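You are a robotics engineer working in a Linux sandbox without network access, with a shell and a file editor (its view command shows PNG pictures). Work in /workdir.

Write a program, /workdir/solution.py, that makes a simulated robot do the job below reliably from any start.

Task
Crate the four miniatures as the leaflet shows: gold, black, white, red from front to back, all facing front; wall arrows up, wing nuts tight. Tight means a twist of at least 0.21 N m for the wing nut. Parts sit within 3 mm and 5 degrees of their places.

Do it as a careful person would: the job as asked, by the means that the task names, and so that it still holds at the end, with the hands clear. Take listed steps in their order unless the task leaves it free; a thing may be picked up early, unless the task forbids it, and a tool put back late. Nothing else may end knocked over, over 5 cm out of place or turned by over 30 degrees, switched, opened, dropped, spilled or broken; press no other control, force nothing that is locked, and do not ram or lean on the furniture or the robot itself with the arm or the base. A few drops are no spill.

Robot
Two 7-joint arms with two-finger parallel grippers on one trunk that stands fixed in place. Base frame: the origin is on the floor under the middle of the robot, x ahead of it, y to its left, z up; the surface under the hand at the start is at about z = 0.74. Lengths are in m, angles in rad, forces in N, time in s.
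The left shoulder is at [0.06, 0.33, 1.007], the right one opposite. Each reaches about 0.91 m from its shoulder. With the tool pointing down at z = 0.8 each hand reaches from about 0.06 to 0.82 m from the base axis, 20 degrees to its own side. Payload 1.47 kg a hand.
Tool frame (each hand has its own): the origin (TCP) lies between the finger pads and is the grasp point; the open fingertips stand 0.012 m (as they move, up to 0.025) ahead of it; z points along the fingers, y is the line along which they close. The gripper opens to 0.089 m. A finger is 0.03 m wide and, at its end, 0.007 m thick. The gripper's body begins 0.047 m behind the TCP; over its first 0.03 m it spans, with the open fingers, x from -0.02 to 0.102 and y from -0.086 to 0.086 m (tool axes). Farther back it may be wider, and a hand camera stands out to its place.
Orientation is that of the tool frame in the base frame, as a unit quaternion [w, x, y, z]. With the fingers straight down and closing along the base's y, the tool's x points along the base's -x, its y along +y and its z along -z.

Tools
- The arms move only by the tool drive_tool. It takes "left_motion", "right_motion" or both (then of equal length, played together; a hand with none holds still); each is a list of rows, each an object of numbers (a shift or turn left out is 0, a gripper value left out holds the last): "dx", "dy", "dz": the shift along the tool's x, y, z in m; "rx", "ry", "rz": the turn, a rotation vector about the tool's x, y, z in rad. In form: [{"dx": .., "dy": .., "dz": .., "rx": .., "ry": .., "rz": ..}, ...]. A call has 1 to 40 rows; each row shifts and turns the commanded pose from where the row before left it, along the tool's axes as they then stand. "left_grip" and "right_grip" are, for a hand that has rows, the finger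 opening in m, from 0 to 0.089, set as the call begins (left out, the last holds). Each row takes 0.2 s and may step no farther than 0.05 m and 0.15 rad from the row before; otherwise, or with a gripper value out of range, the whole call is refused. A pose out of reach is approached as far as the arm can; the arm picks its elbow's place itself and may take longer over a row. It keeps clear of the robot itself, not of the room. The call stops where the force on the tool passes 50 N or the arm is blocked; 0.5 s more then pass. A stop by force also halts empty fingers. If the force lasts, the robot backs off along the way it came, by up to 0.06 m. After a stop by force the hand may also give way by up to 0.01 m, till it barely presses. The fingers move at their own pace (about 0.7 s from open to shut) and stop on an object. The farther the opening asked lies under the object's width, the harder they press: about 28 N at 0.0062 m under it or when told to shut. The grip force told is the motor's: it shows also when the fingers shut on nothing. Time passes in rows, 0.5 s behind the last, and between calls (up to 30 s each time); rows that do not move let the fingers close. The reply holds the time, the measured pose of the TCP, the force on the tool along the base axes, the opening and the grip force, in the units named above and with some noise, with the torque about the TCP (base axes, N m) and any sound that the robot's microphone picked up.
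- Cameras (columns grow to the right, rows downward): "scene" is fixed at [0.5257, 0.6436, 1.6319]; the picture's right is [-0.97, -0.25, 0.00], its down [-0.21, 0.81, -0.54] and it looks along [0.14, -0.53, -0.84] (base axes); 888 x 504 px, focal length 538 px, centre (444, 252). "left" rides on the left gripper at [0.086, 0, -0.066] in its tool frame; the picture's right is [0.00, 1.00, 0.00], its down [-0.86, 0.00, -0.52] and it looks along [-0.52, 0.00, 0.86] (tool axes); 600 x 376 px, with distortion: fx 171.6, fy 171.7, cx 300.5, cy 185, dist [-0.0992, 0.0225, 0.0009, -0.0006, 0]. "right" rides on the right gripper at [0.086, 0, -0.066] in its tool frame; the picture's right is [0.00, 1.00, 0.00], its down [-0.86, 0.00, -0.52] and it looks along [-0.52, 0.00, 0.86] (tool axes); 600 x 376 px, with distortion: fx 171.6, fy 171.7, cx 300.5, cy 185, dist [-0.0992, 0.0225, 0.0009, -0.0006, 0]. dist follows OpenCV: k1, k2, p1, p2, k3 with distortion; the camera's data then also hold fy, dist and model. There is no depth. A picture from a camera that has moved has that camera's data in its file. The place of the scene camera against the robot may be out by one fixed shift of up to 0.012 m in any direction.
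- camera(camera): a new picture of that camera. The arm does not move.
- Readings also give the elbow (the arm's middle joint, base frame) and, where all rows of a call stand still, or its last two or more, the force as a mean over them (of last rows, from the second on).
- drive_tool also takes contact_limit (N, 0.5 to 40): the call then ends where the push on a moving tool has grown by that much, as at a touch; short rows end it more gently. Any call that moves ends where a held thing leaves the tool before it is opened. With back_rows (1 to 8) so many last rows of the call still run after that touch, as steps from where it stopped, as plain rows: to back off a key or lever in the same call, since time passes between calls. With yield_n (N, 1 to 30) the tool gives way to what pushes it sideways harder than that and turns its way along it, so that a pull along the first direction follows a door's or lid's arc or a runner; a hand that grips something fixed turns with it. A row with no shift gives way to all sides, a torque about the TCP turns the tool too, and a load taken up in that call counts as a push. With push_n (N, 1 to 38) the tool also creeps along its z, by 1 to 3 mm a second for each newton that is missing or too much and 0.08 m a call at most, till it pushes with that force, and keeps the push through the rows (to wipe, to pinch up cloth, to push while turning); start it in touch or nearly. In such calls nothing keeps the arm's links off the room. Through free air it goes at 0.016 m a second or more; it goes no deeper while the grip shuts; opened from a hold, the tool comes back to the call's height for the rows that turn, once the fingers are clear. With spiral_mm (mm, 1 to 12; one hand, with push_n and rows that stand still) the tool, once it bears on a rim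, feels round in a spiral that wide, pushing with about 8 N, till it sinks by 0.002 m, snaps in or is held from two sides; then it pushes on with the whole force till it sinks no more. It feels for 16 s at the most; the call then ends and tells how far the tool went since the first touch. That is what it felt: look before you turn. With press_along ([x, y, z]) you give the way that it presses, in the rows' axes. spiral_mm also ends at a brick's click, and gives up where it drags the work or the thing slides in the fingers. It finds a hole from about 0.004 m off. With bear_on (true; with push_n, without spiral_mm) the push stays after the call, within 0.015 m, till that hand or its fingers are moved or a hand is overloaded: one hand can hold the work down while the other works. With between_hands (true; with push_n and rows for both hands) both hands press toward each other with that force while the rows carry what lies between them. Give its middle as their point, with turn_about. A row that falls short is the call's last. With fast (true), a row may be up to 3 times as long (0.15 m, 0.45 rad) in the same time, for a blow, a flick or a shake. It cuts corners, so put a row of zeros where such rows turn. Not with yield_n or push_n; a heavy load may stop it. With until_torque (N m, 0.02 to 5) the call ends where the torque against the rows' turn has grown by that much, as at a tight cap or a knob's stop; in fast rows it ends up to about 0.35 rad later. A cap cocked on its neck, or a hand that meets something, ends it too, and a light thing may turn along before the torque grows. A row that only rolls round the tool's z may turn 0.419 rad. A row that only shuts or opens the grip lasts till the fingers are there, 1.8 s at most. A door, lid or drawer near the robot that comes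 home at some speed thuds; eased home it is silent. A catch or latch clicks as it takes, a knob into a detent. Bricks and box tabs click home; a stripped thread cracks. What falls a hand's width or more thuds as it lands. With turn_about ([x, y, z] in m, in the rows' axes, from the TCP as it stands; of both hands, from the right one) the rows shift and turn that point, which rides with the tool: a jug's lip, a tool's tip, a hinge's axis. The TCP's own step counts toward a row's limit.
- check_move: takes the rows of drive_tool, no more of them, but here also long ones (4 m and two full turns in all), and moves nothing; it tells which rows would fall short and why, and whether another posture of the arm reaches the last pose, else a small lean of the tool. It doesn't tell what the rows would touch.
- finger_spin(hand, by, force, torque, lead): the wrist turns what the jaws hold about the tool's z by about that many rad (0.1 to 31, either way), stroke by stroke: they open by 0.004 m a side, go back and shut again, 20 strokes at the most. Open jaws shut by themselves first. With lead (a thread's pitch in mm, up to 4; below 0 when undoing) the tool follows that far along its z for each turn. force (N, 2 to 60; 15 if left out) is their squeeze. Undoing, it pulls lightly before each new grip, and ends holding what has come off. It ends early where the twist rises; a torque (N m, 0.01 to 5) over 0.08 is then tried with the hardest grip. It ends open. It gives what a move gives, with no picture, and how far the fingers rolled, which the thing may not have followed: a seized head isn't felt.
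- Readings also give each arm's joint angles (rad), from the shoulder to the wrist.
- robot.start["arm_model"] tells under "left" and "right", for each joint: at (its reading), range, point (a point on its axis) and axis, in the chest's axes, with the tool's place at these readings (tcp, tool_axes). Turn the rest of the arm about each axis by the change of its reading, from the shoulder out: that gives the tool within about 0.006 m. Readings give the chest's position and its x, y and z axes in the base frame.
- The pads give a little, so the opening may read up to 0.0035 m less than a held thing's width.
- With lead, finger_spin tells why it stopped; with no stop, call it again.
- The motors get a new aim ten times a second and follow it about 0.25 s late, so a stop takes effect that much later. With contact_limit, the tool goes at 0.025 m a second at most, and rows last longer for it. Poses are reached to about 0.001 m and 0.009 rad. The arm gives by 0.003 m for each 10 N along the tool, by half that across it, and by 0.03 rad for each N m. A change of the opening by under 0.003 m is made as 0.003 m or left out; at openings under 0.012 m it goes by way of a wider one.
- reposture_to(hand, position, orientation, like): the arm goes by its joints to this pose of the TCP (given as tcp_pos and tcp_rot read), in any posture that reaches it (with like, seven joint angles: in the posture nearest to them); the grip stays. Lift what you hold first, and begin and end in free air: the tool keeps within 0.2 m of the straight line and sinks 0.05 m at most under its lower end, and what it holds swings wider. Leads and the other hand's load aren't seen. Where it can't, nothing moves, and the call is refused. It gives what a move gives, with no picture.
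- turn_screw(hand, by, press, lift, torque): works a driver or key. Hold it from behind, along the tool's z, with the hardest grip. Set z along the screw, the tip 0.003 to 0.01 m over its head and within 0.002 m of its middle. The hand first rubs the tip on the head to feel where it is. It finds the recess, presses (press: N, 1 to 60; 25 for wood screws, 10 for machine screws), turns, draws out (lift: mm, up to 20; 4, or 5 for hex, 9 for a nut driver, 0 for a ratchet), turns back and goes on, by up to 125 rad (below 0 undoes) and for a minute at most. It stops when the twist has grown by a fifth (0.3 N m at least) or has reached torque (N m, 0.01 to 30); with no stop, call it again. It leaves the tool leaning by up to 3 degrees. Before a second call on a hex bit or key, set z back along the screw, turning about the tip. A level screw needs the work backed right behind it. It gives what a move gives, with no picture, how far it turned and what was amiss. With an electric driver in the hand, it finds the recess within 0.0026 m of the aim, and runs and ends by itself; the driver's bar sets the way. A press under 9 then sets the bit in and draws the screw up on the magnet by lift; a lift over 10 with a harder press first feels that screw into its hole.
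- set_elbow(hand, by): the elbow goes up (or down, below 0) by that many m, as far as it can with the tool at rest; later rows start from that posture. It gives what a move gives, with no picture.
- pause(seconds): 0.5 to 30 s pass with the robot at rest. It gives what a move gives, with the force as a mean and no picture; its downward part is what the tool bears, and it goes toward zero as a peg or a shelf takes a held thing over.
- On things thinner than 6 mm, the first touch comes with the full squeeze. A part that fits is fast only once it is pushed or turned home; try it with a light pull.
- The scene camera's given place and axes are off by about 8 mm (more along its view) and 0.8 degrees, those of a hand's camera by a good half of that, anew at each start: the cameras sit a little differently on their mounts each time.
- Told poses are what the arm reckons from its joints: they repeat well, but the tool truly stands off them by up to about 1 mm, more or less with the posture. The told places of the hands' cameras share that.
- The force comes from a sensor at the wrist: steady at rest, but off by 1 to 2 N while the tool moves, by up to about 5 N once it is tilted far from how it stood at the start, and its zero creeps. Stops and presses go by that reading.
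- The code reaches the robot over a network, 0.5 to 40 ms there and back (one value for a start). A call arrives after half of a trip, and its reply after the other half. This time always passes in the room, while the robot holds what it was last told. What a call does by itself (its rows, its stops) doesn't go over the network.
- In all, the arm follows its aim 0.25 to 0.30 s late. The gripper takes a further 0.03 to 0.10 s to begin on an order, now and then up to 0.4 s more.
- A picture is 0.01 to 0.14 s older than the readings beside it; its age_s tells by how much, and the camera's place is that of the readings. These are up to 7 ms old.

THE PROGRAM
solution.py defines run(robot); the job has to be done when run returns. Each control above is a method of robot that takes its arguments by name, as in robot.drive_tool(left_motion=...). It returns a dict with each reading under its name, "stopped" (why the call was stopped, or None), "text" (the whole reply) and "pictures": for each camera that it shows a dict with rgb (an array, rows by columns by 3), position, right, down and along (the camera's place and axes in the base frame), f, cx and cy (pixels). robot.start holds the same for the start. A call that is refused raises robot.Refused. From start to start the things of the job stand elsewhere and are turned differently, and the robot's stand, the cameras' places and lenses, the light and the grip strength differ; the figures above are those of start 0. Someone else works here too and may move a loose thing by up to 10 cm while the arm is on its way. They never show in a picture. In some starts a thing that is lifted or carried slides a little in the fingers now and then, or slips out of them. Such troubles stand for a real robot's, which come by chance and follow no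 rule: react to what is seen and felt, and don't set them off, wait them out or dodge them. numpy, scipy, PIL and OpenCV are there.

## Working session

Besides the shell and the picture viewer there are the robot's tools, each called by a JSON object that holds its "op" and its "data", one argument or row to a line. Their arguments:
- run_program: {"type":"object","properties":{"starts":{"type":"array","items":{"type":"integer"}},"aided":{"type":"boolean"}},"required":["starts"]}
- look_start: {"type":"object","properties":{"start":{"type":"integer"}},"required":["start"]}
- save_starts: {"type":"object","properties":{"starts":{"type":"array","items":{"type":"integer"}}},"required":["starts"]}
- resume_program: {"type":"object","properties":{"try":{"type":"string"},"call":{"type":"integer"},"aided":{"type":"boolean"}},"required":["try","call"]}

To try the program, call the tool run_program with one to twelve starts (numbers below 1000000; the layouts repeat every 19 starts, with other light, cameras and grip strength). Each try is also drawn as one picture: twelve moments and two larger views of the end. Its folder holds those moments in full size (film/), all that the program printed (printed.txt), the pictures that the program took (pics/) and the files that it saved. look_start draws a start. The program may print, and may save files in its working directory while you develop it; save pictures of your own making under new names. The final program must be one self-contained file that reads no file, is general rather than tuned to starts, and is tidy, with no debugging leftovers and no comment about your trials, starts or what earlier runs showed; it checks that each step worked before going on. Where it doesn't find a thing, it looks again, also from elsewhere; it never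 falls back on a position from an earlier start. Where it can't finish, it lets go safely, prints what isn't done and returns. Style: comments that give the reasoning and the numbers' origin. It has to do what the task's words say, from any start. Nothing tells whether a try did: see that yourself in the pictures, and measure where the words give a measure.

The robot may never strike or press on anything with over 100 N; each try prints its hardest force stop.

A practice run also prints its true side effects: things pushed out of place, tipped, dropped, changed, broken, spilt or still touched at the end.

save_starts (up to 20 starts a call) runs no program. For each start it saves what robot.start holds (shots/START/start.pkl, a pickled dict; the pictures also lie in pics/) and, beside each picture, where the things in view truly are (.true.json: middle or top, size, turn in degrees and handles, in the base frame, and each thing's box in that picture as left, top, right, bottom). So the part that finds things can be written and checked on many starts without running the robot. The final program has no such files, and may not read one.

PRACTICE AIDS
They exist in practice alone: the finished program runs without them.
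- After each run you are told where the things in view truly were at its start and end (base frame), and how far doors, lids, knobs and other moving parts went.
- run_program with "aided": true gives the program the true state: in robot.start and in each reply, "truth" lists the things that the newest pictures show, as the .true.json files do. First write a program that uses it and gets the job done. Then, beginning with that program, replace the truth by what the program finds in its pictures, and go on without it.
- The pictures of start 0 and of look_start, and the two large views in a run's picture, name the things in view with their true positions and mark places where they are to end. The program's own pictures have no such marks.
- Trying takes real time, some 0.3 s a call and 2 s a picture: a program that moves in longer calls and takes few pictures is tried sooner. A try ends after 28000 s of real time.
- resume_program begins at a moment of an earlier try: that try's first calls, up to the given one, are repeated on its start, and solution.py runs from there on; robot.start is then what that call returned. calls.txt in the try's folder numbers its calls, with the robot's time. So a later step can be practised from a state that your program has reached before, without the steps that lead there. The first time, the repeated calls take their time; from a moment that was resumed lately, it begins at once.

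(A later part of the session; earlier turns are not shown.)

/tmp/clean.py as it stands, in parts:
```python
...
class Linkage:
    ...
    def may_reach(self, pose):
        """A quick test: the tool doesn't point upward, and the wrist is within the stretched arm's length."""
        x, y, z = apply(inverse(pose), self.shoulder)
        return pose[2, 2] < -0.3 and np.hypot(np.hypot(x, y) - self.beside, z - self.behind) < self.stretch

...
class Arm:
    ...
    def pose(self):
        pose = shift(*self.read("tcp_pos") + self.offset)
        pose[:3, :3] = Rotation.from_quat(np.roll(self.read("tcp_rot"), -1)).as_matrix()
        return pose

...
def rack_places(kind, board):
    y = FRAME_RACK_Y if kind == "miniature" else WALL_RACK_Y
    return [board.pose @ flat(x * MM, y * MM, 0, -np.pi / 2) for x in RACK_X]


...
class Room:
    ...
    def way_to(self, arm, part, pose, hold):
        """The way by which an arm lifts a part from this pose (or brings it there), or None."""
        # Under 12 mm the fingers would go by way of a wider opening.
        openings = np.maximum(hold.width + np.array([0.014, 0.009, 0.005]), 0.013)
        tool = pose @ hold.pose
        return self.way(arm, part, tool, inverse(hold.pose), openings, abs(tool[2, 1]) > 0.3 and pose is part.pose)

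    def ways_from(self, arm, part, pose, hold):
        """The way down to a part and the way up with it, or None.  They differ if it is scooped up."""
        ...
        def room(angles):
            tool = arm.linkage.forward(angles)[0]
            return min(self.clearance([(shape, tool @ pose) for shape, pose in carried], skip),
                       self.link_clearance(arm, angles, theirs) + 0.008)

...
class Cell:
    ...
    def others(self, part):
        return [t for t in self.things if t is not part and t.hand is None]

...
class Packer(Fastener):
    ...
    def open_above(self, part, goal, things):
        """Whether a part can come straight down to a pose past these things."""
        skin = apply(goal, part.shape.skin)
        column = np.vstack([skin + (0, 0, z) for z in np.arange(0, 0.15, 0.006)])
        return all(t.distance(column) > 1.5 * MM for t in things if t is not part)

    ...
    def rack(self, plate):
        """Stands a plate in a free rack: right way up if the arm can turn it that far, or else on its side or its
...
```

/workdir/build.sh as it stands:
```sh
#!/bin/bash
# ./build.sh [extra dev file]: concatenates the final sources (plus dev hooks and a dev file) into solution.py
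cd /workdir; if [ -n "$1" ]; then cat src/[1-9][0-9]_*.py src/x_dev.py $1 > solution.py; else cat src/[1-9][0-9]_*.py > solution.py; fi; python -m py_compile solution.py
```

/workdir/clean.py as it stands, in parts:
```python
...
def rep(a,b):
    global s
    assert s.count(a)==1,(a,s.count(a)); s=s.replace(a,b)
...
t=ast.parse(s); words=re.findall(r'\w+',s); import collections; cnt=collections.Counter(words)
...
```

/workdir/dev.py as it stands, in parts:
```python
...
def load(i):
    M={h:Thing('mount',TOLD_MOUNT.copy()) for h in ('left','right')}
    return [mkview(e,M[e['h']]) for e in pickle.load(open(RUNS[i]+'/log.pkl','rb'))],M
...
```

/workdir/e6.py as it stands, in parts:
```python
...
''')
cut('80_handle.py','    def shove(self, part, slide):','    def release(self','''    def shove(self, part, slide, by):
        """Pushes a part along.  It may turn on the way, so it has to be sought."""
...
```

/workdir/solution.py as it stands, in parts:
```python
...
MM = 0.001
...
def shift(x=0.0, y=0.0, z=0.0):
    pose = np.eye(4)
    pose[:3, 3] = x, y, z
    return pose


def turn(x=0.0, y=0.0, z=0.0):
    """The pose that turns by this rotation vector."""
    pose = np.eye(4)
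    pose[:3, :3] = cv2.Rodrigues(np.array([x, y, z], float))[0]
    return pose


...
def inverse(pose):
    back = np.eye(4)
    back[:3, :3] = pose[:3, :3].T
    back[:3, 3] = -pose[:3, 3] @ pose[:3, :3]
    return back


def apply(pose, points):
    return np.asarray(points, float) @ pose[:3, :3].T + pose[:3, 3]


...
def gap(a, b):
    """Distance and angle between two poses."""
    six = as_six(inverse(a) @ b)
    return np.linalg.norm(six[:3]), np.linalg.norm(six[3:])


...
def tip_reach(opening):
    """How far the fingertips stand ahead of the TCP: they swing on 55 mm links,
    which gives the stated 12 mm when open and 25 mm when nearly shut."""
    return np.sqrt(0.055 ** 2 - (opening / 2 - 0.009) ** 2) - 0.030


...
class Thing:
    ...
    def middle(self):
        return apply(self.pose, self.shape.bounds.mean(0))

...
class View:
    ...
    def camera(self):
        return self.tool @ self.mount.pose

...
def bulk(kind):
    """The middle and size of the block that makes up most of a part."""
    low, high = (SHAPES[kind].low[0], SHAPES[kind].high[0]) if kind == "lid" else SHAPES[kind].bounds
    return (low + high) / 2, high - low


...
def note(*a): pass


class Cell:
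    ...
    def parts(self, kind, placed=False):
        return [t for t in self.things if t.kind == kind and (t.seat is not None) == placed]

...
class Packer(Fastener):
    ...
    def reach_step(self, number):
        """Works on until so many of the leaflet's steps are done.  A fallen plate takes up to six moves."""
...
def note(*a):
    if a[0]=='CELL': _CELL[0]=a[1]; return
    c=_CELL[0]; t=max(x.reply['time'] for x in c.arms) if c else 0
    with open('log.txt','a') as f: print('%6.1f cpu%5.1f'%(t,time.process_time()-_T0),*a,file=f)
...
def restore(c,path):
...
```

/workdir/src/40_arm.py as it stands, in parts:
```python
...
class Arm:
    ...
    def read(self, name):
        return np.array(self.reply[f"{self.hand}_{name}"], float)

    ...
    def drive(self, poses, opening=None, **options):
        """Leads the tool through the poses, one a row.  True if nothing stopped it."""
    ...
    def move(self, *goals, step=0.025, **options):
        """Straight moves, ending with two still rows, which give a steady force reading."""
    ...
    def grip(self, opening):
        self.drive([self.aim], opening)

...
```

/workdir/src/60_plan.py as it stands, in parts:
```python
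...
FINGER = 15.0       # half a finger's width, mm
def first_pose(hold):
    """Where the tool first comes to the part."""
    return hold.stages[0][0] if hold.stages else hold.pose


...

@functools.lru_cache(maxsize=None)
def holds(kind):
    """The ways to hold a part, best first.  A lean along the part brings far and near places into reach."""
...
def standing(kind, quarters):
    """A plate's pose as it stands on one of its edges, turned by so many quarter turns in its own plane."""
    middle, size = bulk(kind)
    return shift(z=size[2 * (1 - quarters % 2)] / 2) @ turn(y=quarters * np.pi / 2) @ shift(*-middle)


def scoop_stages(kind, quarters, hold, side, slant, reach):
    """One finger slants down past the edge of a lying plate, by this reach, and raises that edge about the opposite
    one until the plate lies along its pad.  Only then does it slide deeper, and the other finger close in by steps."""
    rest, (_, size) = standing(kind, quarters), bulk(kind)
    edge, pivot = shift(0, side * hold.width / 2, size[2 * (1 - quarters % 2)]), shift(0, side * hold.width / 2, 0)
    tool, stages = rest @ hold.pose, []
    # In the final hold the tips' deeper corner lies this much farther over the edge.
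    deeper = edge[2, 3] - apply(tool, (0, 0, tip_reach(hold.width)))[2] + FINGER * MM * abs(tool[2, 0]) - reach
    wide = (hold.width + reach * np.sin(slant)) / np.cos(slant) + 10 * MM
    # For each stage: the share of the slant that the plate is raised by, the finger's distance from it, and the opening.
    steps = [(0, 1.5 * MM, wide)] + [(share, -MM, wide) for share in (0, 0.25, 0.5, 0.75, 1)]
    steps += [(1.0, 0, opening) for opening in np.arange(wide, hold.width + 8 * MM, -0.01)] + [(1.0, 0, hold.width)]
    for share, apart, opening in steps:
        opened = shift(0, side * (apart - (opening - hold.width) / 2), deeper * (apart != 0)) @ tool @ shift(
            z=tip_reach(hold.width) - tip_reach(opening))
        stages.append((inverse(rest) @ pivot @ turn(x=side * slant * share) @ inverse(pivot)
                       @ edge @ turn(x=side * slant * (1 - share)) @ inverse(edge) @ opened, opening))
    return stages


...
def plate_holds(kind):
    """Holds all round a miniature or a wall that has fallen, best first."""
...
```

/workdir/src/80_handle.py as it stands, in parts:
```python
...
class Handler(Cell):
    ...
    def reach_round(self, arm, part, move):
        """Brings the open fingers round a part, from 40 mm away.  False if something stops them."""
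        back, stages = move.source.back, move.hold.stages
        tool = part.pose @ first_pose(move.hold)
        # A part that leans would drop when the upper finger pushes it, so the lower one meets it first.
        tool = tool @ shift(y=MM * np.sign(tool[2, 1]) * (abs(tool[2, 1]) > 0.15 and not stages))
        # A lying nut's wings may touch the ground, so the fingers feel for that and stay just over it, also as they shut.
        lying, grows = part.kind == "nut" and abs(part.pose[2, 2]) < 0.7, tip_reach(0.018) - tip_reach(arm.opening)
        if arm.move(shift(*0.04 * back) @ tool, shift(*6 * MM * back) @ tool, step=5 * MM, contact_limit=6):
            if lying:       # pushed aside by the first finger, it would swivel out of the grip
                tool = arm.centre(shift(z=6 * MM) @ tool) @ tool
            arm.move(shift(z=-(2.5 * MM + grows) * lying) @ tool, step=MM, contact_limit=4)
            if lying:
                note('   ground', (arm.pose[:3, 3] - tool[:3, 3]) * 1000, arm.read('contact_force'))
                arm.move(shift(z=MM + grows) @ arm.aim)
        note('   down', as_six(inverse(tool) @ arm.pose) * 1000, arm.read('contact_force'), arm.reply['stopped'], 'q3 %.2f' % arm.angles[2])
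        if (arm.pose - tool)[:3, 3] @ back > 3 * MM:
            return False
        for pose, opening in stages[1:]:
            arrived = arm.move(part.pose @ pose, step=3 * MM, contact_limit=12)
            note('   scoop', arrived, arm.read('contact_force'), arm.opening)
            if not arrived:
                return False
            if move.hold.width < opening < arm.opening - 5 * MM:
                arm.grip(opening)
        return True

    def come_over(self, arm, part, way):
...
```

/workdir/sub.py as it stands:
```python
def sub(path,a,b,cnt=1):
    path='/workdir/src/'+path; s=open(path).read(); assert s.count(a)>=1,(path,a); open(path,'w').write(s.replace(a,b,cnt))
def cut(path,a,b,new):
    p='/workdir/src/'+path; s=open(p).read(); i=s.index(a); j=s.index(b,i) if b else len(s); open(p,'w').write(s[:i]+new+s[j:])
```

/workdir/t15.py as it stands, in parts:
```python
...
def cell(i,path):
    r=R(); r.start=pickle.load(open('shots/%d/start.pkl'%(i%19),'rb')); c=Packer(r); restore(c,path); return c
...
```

```bash
cd /workdir && python - <<'E'
from sub import *
s=open('src/60_plan.py').read()
a=s.index('def scoop_stages'); b=s.index('@functools.lru_cache(maxsize=None)\ndef plate_holds')
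s=s[:a]+'''def scoop_stages(kind, quarters, hold, side, slant, reach):
    """One finger slants down past the edge of a lying plate, by this reach, and raises that edge about the opposite
    one until the plate lies along its pad, sliding deeper as it goes.  A stage is at most 42 mm long: one row."""
    rest, (_, size) = standing(kind, quarters), bulk(kind)
    edge, pivot = shift(0, side * hold.width / 2, size[2 * (1 - quarters % 2)]), shift(0, side * hold.width / 2, 0)
    tool, stages = rest @ hold.pose, []
    # In the final hold the tips' deeper corner lies this much farther over the edge.
    deeper = edge[2, 3] - apply(tool, (0, 0, tip_reach(hold.width)))[2] + FINGER * MM * abs(tool[2, 0]) - reach
    opening = (hold.width + reach * np.sin(slant)) / np.cos(slant) + 10 * MM
    play = (opening - hold.width) / 2
    # For each stage: the share of the slant that the plate is raised by, and the finger's distance from it; shutting does the rest.
    for share, apart in ((0, 1.5 * MM), (1 / 3, 0), (2 / 3, 0), (1, play)):
        opened = shift(0, side * (apart - play), deeper * max(1 - 1.5 * share, 0)) @ tool @ shift(z=tip_reach(hold.width) - tip_reach(opening))
        stages.append((inverse(rest) @ pivot @ turn(x=side * slant * share) @ inverse(pivot)
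                       @ edge @ turn(x=side * slant * (1 - share)) @ inverse(edge) @ opened, opening))
    return stages


'''+s[b:]
open('src/60_plan.py','w').write(s)
sub('80_handle.py','''        for pose, opening in stages[1:]:
            arrived = arm.move(part.pose @ pose, step=3 * MM, contact_limit=12)
            note('   scoop', arrived, arm.read('contact_force'), arm.opening)
            if not arrived:
                return False
            if move.hold.width < opening < arm.opening - 5 * MM:
                arm.grip(opening)
        return True
''','''        # A plate that only lies on a slanting pad slides off it within seconds, so it is raised in one quick move.
        return not stages or arm.drive([part.pose @ pose for pose, _ in stages[1:]])
''')
E
grep -n -A32 "    def drive(self" src/40_arm.py; sed -n 188,225p src/80_handle.py
cat > src/x31.py <<'E'

def run(robot):
    for n in ('left','right','scene'): robot.start['pictures'][n]=robot.camera(camera=n)['pictures'][n]
    c=Packer(robot); note('CELL',c); restore(c,'/workdir/runs/049_start157/step9.pkl')
    for a in c.arms: a.offset=np.zeros(3); a.aim=a.pose; a.parked=False
    w=min(c.parts('wall'),key=lambda t:t.middle[0]); w.pose=pickle.load(open('/tmp/wpose.pkl','rb')); w.stray=True
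    w.lost=True
    try:
        c.reach_step(11)
    except Exception: note(traceback.format_exc())
E
./build.sh; python - <<'E'
import solution as S, numpy as np
for k in ('wall','miniature'):
    m=0
    for h in S.plate_holds(k):
        for (a,_),(b,_) in zip(h.stages,h.stages[1:]):
            d,an=S.gap(a,b); m=max(m,d); assert an<1e-6
    print(k,m,len(S.plate_holds(k)))
E
./build.sh src/x31.py
```

```text
172:    def drive(self, poses, opening=None, **options):
173-        """Leads the tool through the poses, one a row.  True if nothing stopped it."""
174-        for first in range(0, len(poses), 40):
175-            piece = poses[first:first + 40]
176-            rows = [dict(zip(ROW_KEYS, as_six(inverse(a) @ b).tolist()))
177-                    for a, b in zip([self.aim] + piece, piece)]
178-            if opening is not None:
179-                options[f"{self.hand}_grip"] = float(np.clip(opening, 0, OPEN))
180-            if not self.arrive(self.robot.drive_tool(**{f"{self.hand}_motion": rows}, **options), piece[-1]):
181-                return False
182-        return True
183-
184-    def move(self, *goals, step=0.025, **options):
185-        """Straight moves, ending with two still rows, which give a steady force reading."""
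186-        poses = [self.aim]
187-        for goal in goals:
188-            start = poses[-1]
189-            distance, angle = gap(start, goal)
190-            count = int(max(distance / step, angle / 0.1)) + 1
191-            poses += [between(start, goal, (k + 1) / count) for k in range(count)]
192-        return self.drive(poses[1:] + [poses[-1]] * 2, **options)
193-
194-    def retreat(self):
195-        """Rises into free air alongside the way by which the hand came down."""
196-        passed = [pose for pose in self.exit if pose[2, 3] < self.aim[2, 3] + 5 * MM] or self.exit[:1]
197-        goals = [shift(*pose[:2, 3] - passed[-1][:2, 3], pose[2, 3] - self.aim[2, 3]) @ self.aim
198-                 for pose in self.exit[len(passed):]]
199-        self.exit = []
200-        if goals:
201-            self.move(*goals, step=0.015)
202-
203-    def roll(self, angle, step=0.4, **options):
204-        """Turns the tool about its own z, clockwise as seen from the wrist."""
        self.grasp(part, move)
        # Whatever leans on it will have moved.
        for other in self.others(part):
            other.lost |= other.stray and self.room.clearance([(other.shape, other.pose)], self.others(part) + self.room.fixtures) < 0.01
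        part.refuge = (move.goal, move.target) if part.stray else (part.pose, move.source)
        upright = part.pose[2, 2] > 0.7
        part.pose = inverse(move.hold.pose) if move.hold.stages else between_pads(inverse(arm.pose) @ part.pose, move.hold)
        arm.held, arm.exit, part.hand, part.seat, part.stray = part, lift.poses, arm.hand, None, False
        if "comb" in part.kind and upright:
            part.shape = comb_shape(part.kind, round(arm.opening / MM + 0.5))
        arm.move(shift(*0.025 * lift.back) @ arm.aim, step=6 * MM)
        note('   lifted', arm.read('contact_force'), arm.opening)
        arm.retreat()
        self.check_hold(arm)

    def stand_up(self, nut):
        """Measures a loose nut, and tips it onto its base if it is lying and there is room for that."""
        if nut.vague:
            self.look_closer(nut)
        sweep = nut_roll(nut.pose) and self.room.sweep(nut, nut.pose)
        if sweep:
            arm = sweep.arm
            self.come_over(arm, nut, sweep.way)
            first, *others = [nut.pose @ pose for pose in sweep.poses]
            self.creep(arm, shift(z=0.01) @ first)
            extra = arm.centre(shift(z=6 * MM) @ first)
            arm.move(*[extra @ tool for tool in [first] + others], step=2 * MM, contact_limit=4)
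            note('TIP', nut_roll(nut.pose), arm.hand, nut.middle * 1000, arm.read('contact_force'), arm.reply['stopped'])
            arm.move(shift(z=0.02) @ arm.aim, step=5 * MM)
            nut.pose = nut.pose @ sweep.upright
            self.look_closer(nut)
        return bool(sweep)

    def shove(self, part, slide, by):
        """Pushes a part along.  It may turn on the way, so it has to be sought."""
        arm, tool, end = slide.arm, slide.way.poses[0], slide.end.poses[0]
        before = part.middle
        self.come_over(arm, part, slide.way)
wall 0.041488097342154674 4400
miniature 0.03759351850440292 4400
```

{"op": "resume_program", "data": {
  "try": "049_start157",
  "call": 509
}}

```text
start 157: the program ran to its end; ended at 1308 s after 140 calls; force stops 0; side effects: none; picture: runs/055_start157/film.png
truly, at the start (base frame, m): gold framed miniature middle [0.467, 0.27, 0.794], turned -90.0 degrees; crate wall middle [0.547, 0.435, 0.805], turned -90.0 degrees; black framed miniature middle [0.307, 0.27, 0.794], turned -90.0 degrees; crate wall middle [0.467, 0.435, 0.805], turned -90.0 degrees; white framed miniature middle [0.547, 0.27, 0.794], turned -90.0 degrees; crate wall middle [0.387, 0.435, 0.805], turned -90.0 degrees; red framed miniature middle [0.387, 0.27, 0.794], turned -90.0 degrees; crate wall middle [0.307, 0.435, 0.805], turned -90.0 degrees; black foam comb middle [0.356, 0.002, 0.762], turned 11.0 degrees; blue foam comb middle [0.507, -0.05, 0.761], turned -90.0 degrees; lid batten middle [0.344, 0.193, 0.755], turned -2.0 degrees; black foam comb middle [0.245, -0.308, 0.759], turned 165.0 degrees; blue foam comb middle [0.583, -0.114, 0.761], turned -113.0 degrees; lid batten middle [0.297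, 0.085, 0.755], turned 0.0 degrees; crate lid middle [0.48, -0.302, 0.763], turned 125.0 degrees; wing nut middle [0.327, -0.17, 0.758], turned 0.0 degrees
truly, at the end (base frame, m): gold framed miniature middle [0.437, 0.085, 0.826], turned -90.0 degrees; crate wall middle [0.547, 0.435, 0.805], turned -90.0 degrees; black framed miniature middle [0.47, 0.085, 0.826], turned -90.0 degrees; crate wall middle [0.484, 0.009, 0.827], turned 180.0 degrees; white framed miniature middle [0.502, 0.086, 0.826], turned -90.0 degrees; crate wall middle [0.561, 0.084, 0.827], turned -90.0 degrees; red framed miniature middle [0.534, 0.085, 0.826], turned -90.0 degrees; crate wall middle [0.408, 0.085, 0.827], turned -90.0 degrees; black foam comb middle [0.485, 0.125, 0.784], turned -90.0 degrees; blue foam comb middle [0.485, 0.045, 0.869], turned -90.0 degrees; lid batten middle [0.369, -0.016, 0.755], turned 0.0 degrees; black foam comb middle [0.485, 0.045, 0.784], turned 90.0 degrees; blue foam comb middle [0.486, 0.126, 0.869], turned -89.0 degrees; lid batten middle [0.297, 0.085, 0.755], turned 0.0 degrees; crate lid middle [0.48, -0.302, 0.763], turned 125.0 degrees; wing nut middle [0.327, -0.17, 0.758], turned 0.0 degrees
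```

```bash
cd /workdir; grep -E "RACK|shut|TROUBLE|MOVE|PLACED|hand|Error" runs/055_start157/log.txt | cut -c1-180 | head -50
```

```text
1073.2 cpu 12.9    PLACED wall off 251.7 mm 161.0 deg [389.18 233.14 766.61]
1073.2 cpu 12.9    PLACED wall off 251.7 mm 91.5 deg [389.18 233.14 766.61]
1073.2 cpu 12.9    PLACED wall off 133.9 mm 161.0 deg [389.18 233.14 766.61]
1073.2 cpu 12.9    PLACED wall off 133.9 mm 91.5 deg [389.18 233.14 766.61]
1073.2 cpu 16.8 RACK wall None (1, 3) left cost 7.3 stages 4 tool z [ 0.73  0.34 -0.6 ] to [306.13 490.9  821.63]
1108.6 cpu 16.9    shut 5.3 [-0.2 -1.1  0.8] 22.5
1158.3 cpu 27.6    PLACED wall off 463.2 mm 120.1 deg [306.18 436.15 821.97]
1158.3 cpu 27.6    PLACED wall off 463.2 mm 119.4 deg [306.18 436.15 821.97]
1158.3 cpu 27.6    PLACED wall off 327.4 mm 120.1 deg [306.18 436.15 821.97]
1158.3 cpu 27.6    PLACED wall off 327.4 mm 119.4 deg [306.18 436.15 821.97]
1158.3 cpu 27.9 RACK wall None (0,) left cost 0.4 stages 0 tool z [-0.02  0.94 -0.35] to [306.17 434.9  748.63]
1182.2 cpu 28.1    shut 5.0 [-0.6 -0.8  1.6] 21.9
1229.6 cpu 39.8 MOVE wall None left cost 0.0 lean 0 open 0.019 0.019 5 9 from [306.65 436.98 804.5 ]
1250.9 cpu 39.9    shut 5.0 [-0.5 -0.9  1.4] 22.5
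1308.2 cpu 42.2    PLACED wall off 1.5 mm 0.3 deg [484.61   8.41 825.74]
```

```bash
cd /workdir && mkdir -p bak/src_055 && cp src/[1-9]*.py bak/src_055/ && for f in runs/0[3-5]*/printed.txt; do if grep -q "Stopped" $f; then echo "$f: $(grep Stopped $f | cut -c1-140)"; fi; done; grep -l "NO RACK" runs/*/log.txt; ls runs | awk -F_ '{print $1}' | uniq -c | tail -28 | tr '\n' ' '
```

```text
runs/034_start100/printed.txt: Stopped: no black comb can be brought to its place.  Not done: 1 x black comb, 4 x miniature, 2 x blue comb, 4 x wall, 1 x lid, 2 x batten, 
runs/034_start101/printed.txt: Stopped: the black comb doesn't go in.  Not done: 1 x black comb, 4 x miniature, 2 x blue comb, 4 x wall, 1 x lid, 2 x batten, 4 x nut.
runs/034_start102/printed.txt: Stopped: a nut can't be found.  Not done: 3 x nut.
runs/034_start95/printed.txt: Stopped: the fingers don't go round the nut.  Not done: 2 x nut, 1 x nut to be tightened.
runs/034_start97/printed.txt: Stopped: the wall is not where it should be.  Not done: 3 x wall, 1 x lid, 2 x batten, 4 x nut.
runs/034_start98/printed.txt: Stopped: no wall can be brought to its place.  Not done: 1 x wall, 1 x lid, 2 x batten, 4 x nut.
runs/037_start106/printed.txt: Stopped: 'lid'.  Not done: 1 x lid, 2 x batten, 4 x nut.
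runs/037_start111/printed.txt: Stopped: no batten can be brought to its place.  Not done: 1 x batten, 4 x nut.
runs/040_start117/printed.txt: Stopped: no blue comb can be brought to its place.  Not done: 1 x blue comb, 4 x wall, 1 x lid, 2 x batten, 4 x nut.
runs/040_start121/printed.txt: Stopped: no nut can be brought to its place.  Not done: 1 x nut.
runs/044_start136/printed.txt: Stopped: the blue comb is not where it should be.  Not done: 2 x blue comb, 4 x wall, 1 x lid, 2 x batten, 4 x nut.
runs/044_start141/printed.txt: Stopped: the crate is not in sight.  Not done: 2 x black comb, 4 x miniature, 2 x blue comb, 4 x wall, 1 x lid, 2 x batten, 4 x nut.
runs/049_start157/printed.txt: Stopped: the wall is not where it should be.  Not done: 2 x wall, 1 x lid, 2 x batten, 4 x nut.
runs/025_start62/log.txt
runs/027_start62/log.txt
runs/034_start98/log.txt
     10 028       1 029       1 030       6 031       4 032       1 033      10 034       2 035       4 036      10 037       1 038       1 039      12 040       3 041       3 042      10 043       8 044       3 045       9 046       8 047       2 048       8 049       1 050       1 051       1 052       1 053       1 054       1 055 
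```

```bash
cd /workdir && grep -E "RACK|SLIDE|TROUBLE|SEEK|seek" runs/034_start98/log.txt | cut -c1-170 | tail -12; python clean.py; wc -l solution.py; cp solution.py bak/solution_2130.py; grep -n "note(" solution.py | head
```

```text
1300.6 cpu231.6 NO RACK wall None
1300.6 cpu231.6 TROUBLE no wall can be brought to its place None [0.0189, 0.016]
1300.6 cpu245.7 NO RACK wall None
1300.6 cpu245.7 TROUBLE no wall can be brought to its place None [0.0189, 0.016]
1300.6 cpu259.4 NO RACK wall None
1300.6 cpu259.4 TROUBLE no wall can be brought to its place None [0.0189, 0.016]
1300.6 cpu273.1 NO RACK wall None
1300.6 cpu273.1 TROUBLE no wall can be brought to its place None [0.0189, 0.016]
1300.6 cpu286.6 NO RACK wall None
1300.6 cpu286.6 TROUBLE no wall can be brought to its place None [0.0189, 0.016]
1300.6 cpu299.8 NO RACK wall None
1300.6 cpu299.8 TROUBLE no wall can be brought to its place None [0.0189, 0.016]
2927 solution.py
787:                note('REFUSED', self.angles, piece, refusal)
1291:    note('   orient', plate.kind, plate.colour, np.round(scores, 2), 'turned' * int(gap(before, plate.pose)[1] > 1))
1321:        note('     try %.2f %.2f' % (scores.max(), tries[-1][0]), tries[-1][1].middle * 1000, tries[-1][1].pose[2, :3])
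1326:    note('   located %.2f' % score, part and (part.middle * 1000, part.pose[2, :3]))
1744:def note(*a): pass
1788:            note('go failed', arm.hand, arm.angles, angles, arm.reply['stopped'])
1870:        note('crate', score, as_six(inverse(self.board.pose) @ place) * 1000)
1885:            note('calibrated', x, y, np.round([s[0] for s in support[:4]], 2))
1901:            note(part.kind, round(support, 2))
1927:            note('missing', missing)
Traceback (most recent call last):
  File "/workdir/clean.py", line 18, in <module>
    rep("""            arrived = arm.move(part.pose @ pose, step=3 * MM, contact_limit=12)
    ~~~^^^^^^^^^^^^^^^^^^^^^^^^^^^^^^^^^^^^^^^^^^^^^^^^^^^^^^^^^^^^^^^^^^^^^^^^^^^^^^^^^^^
                if not arrived:
                ^^^^^^^^^^^^^^^
    ""","""            if not arm.move(part.pose @ pose, step=3 * MM, contact_limit=12):
    ^^^^^^^^^^^^^^^^^^^^^^^^^^^^^^^^^^^^^^^^^^^^^^^^^^^^^^^^^^^^^^^^^^^^^^^^^^^^^^^^^^^^
    """)
    ^^^^
  File "/workdir/clean.py", line 11, in rep
    assert s.count(a)==1,(a,s.count(a)); s=s.replace(a,b)
           ^^^^^^^^^^^^^
AssertionError: ('            arrived = arm.move(part.pose @ pose, step=3 * MM, contact_limit=12)\n            if not arrived:\n', 0)
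```

View /workdir/runs/034_start98/film.png

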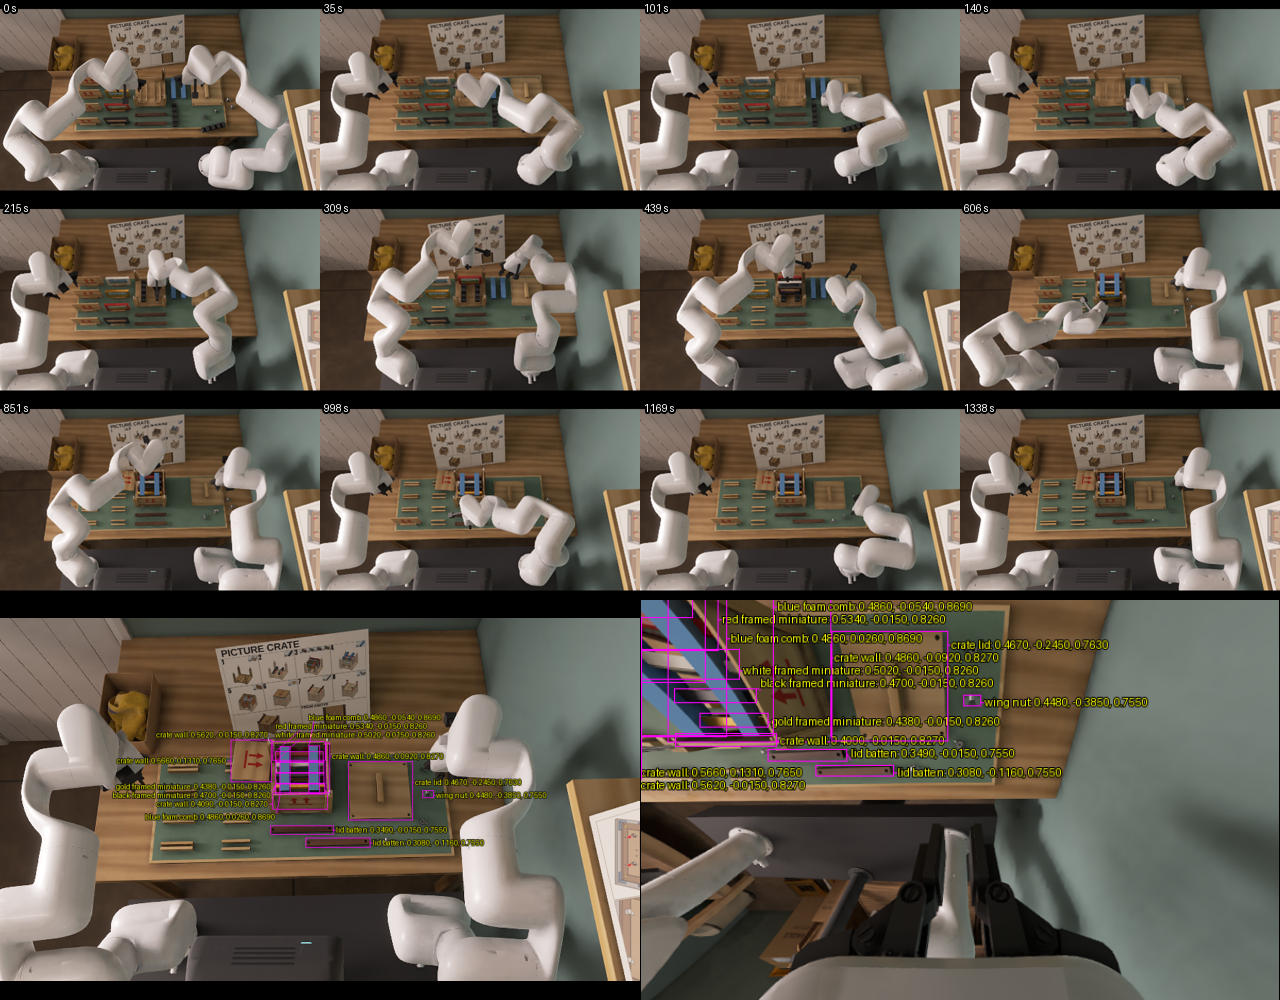

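```bash
cd /workdir && cat clean.py | head -60; ls runs/034_start98/*.pkl; ./build.sh; cat > t66.py <<'E'
from t15 import *
c=cell(98,'runs/034_start98/end.pkl')
w=[t for t in c.things if t.kind=='wall' and t.stray][0]
print(w.middle,w.pose[:3,:3])
H=plate_holds('wall'); t0=time.time()
for h in H:
    for a in c.arms:
        tool=w.pose@first_pose(h)
        if a.linkage.may_reach(tool) and c.room.ways_from(a,w,w.pose,h):
            goals=[rack@turn(z=yaw)@standing('wall',q) for q in range(4) for rack in rack_places('wall',c.board) for yaw in (0,np.pi)]
            ok=[k//8 for k,g in enumerate(goals) if c.open_above(w,g,c.others(c.board)) and a.linkage.may_reach(g@h.pose) and c.room.way_to(a,w,g,h)]
            print('%.1f'%h.cost,a.hand,'slant %.0f'%np.degrees(np.arccos(abs(tool[2,1]))),len(h.stages),tool[:3,2],tool[:3,3]*1e3,sorted(set(ok)))
print(time.time()-t0)
E
timeout 200 python t66.py 2>&1 | head -20
```

```text
# builds the clean solution.py from src/
import ast,glob,re,sys,py_compile
src=''.join(open(f).read() for f in sorted(glob.glob('/workdir/src/[1-9][0-9]_*.py')))
lines=src.split('\n'); drop=set()
for n in ast.walk(ast.parse(src)):
    if isinstance(n,ast.Expr) and isinstance(n.value,ast.Call) and getattr(n.value.func,'id','')=='note':
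        drop|=set(range(n.lineno-1,n.end_lineno))
s='\n'.join(l for i,l in enumerate(lines) if i not in drop)
def rep(a,b):
    global s
    assert s.count(a)==1,(a,s.count(a)); s=s.replace(a,b)
rep("def note(*a): pass\n\n\n","")
rep("except self.robot.Refused as refusal:","except self.robot.Refused:")
rep("                before = arm.pose\n                arm.drive([arm.aim] * 2","                arm.drive([arm.aim] * 2")
rep("""            support = fit(nearest_views(views, part.middle, 4), [part], {part: slack_at_rest(part)}, self.things)[0][0]
""","""            fit(nearest_views(views, part.middle, 4), [part], {part: slack_at_rest(part)}, self.things)
""")
rep("""            arrived = arm.move(part.pose @ pose, step=3 * MM, contact_limit=12)
            if not arrived:
""","""            if not arm.move(part.pose @ pose, step=3 * MM, contact_limit=12):
""")
assert 'note' not in re.findall(r'\w+',s)
out=sys.argv[1] if len(sys.argv)>1 else '/workdir/solution.py'
open(out,'w').write(s); py_compile.compile(out,doraise=True)
# unused names
t=ast.parse(s); words=re.findall(r'\w+',s); import collections; cnt=collections.Counter(words)
for n in ast.walk(t):
    if isinstance(n,(ast.FunctionDef,ast.ClassDef)) and cnt[n.name]==1 and not n.name.startswith('__') and n.name!='run': print('unused def',n.name)
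    if isinstance(n,ast.FunctionDef):
        st=collections.Counter(); ld=collections.Counter()
        for m in ast.walk(n):
            if isinstance(m,ast.Name): (st if isinstance(m.ctx,ast.Store) else ld)[m.id]+=1
        for k in list(st)+[a.arg for a in n.args.args]:
            if not ld[k] and k not in('_','self'): print('unused local',n.name,k)
for n in t.body:
    if isinstance(n,ast.Assign):
        for m in ast.walk(n):
            if isinstance(m,ast.Name) and isinstance(m.ctx,ast.Store) and cnt[m.id]==1: print('unused const',m.id)
st=set(); ld=set()
for m in ast.walk(t):
    if isinstance(m,ast.Attribute): (st if isinstance(m.ctx,ast.Store) else ld).add(m.attr)
print('attrs never read',st-ld); print(len(s.split('\n')),'lines, longest',max(map(len,s.split('\n'))))
runs/034_start98/end.pkl
runs/034_start98/step0.pkl
runs/034_start98/step1.pkl
runs/034_start98/step10.pkl
runs/034_start98/step2.pkl
runs/034_start98/step3.pkl
runs/034_start98/step4.pkl
runs/034_start98/step5.pkl
runs/034_start98/step6.pkl
runs/034_start98/step7.pkl
runs/034_start98/step8.pkl
runs/034_start98/step9.pkl
runs/034_start98/survey.pkl
[0.57 0.13 0.76] [[-0.97 -0.23 -0.07]
 [ 0.05  0.1  -0.99]
 [ 0.23 -0.97 -0.08]]
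4.9 left slant 39 4 [-0.18 -0.79 -0.58] [516.74 190.95 792.42] [2]
4.9 left slant 39 4 [-0.18 -0.79 -0.58] [516.74 190.95 792.42] [2]
5.7 left slant 44 4 [-0.19 -0.74 -0.65] [516.8  188.78 793.15] [2]
5.7 left slant 44 4 [-0.19 -0.74 -0.65] [516.8  188.78 793.15] [2]
5.8 left slant 39 4 [-0.18 -0.79 -0.58] [517.28 194.94 793.83] [2]
5.8 left slant 39 4 [-0.18 -0.79 -0.58] [517.28 194.94 793.83] [2]
6.4 right slant 46 4 [ 0.64 -0.33 -0.7 ] [495.82 144.05 794.6 ] [2]
6.6 left slant 44 4 [-0.19 -0.74 -0.65] [517.4  192.83 794.74] [2]
6.6 left slant 44 4 [-0.19 -0.74 -0.65] [517.4  192.83 794.74] [2]
6.9 right slant 46 4 [ 0.64 -0.33 -0.7 ] [494.37 123.67 792.89] [2]
6.9 left slant 48 4 [-0.21 -0.67 -0.71] [516.81 186.29 793.7 ] [2]
6.9 left slant 48 4 [-0.21 -0.67 -0.71] [516.81 186.29 793.7 ] [2]
7.3 right slant 46 4 [ 0.64 -0.33 -0.7 ] [492.07 144.17 796.63] [2]
7.4 left slant 39 4 [ 0.16 -0.76 -0.63] [509.15 194.24 796.52] [2, 3]
7.4 left slant 39 4 [ 0.16 -0.76 -0.63] [509.15 194.24 796.52] [2, 3]
7.4 right slant 46 4 [ 0.64 -0.33 -0.7 ] [492.91 103.3  791.18] []
7.6 left slant 39 4 [-0.18 -0.79 -0.58] [517.82 198.91 795.23] [2]
```

```bash
cd /workdir && python - <<'E'
s=open('clean.py').read()
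a=s.index('rep("""            arrived = arm.move'); b=s.index("assert 'note' not in")
open('clean.py','w').write(s[:a]+s[b:])
E
python clean.py; cp solution.py bak/solution_2130.py; grep -n -i -E "(#|\"\"\").*\b(starts?|runs?|trials?|tries|showed|shown|tests?|tested|practice|earlier|debug|todo|truth|seen in|observed|measured)\b" solution.py | cut -c1-190; grep -n -E "open\(|pickle|import |print\(|time\.sleep" solution.py; sed -n 1,28p solution.py
```

```text
attrs never read set()
2822 lines, longest 150
195:# Heights over the crate's feet, and places from its middle (mm); x runs front to back.
338:        self.sought = False     # it has been measured from five sides
456:        # A mark may lie a little sunk in its face, so it is tested 10 mm nearer to the eye.
627:        """A quick test: the tool doesn't point upward, and the wrist is within the stretched arm's length."""
863:        """How far each cell's colour is from its surroundings (0 to 1), and where it is shown.
878:        """The values' mean under the kernel; it shrinks where little of the kernel is shown."""
975:    # A rack's play allows 4.5 degrees.  A narrow part's roll is measured within 10, and may be 20 over the board's edge.
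1007:    """Tries each way in which a part may lie at this place.  Returns the best as (score, thing)."""
1246:    """Poses of a block's middle such that one of its long edges starts at an end of this edge."""
1636:        """Postures that lead from start to goal with room all round, or None.  carried lists the
1733:# Tries at the crate, as (guess, slack, reaches): where it was, a little turned, and as after a knock.
2114:            # It may have slid down by some mm, and swung.  A nut is too small to be measured better than it was gripped.
2192:        if part.stray:      # it has just been measured from five sides
2419:# A stroke runs this far to each side of the middle of the wrist's range, which leaves 1.1 rad for tightening.
2421:# Torques in N m: a nut runs at 0.03; the task asks 0.21, and the reading is good to about 0.03.
2757:        """Tries something up to eight times."""
14:import collections
15:import copy
16:import functools
17:import itertools
19:import cv2
20:import numpy as np
21:from scipy.spatial import ConvexHull
22:from scipy.spatial.transform import Rotation
2765:                print(f"Trying again: {trouble}.")
2814:        print("The crate is packed and shut.")
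2816:        print(f"Stopped: {trouble}.  Not done: {packer.undone()}.")
2821:            print(f"While withdrawing: {trouble}.")
"""Crates four framed miniatures as the leaflet shows.

Leaflet order: black combs, miniatures, blue combs, walls, lid, battens, wing nuts.

Every part has a small solid model.  The hand cameras are calibrated against the
crate and their own fingers, and a part's pose comes from fitting its model's edges
to the pictures: where it lies, how it sits in the fingers, and where it ended up.
The crate stands loose and slides under about 2 N, so it is measured anew before
each placement and parts are lowered by feel.

Lengths are in m; sizes of parts are written in mm and were measured from rectified
close-ups.  A pose is a 4x4 matrix.
"""
import collections
import copy
import functools
import itertools

import cv2
import numpy as np
from scipy.spatial import ConvexHull
from scipy.spatial.transform import Rotation

MM = 0.001
DEG = np.pi / 180


# ------------------------------------------------------------------ poses
```

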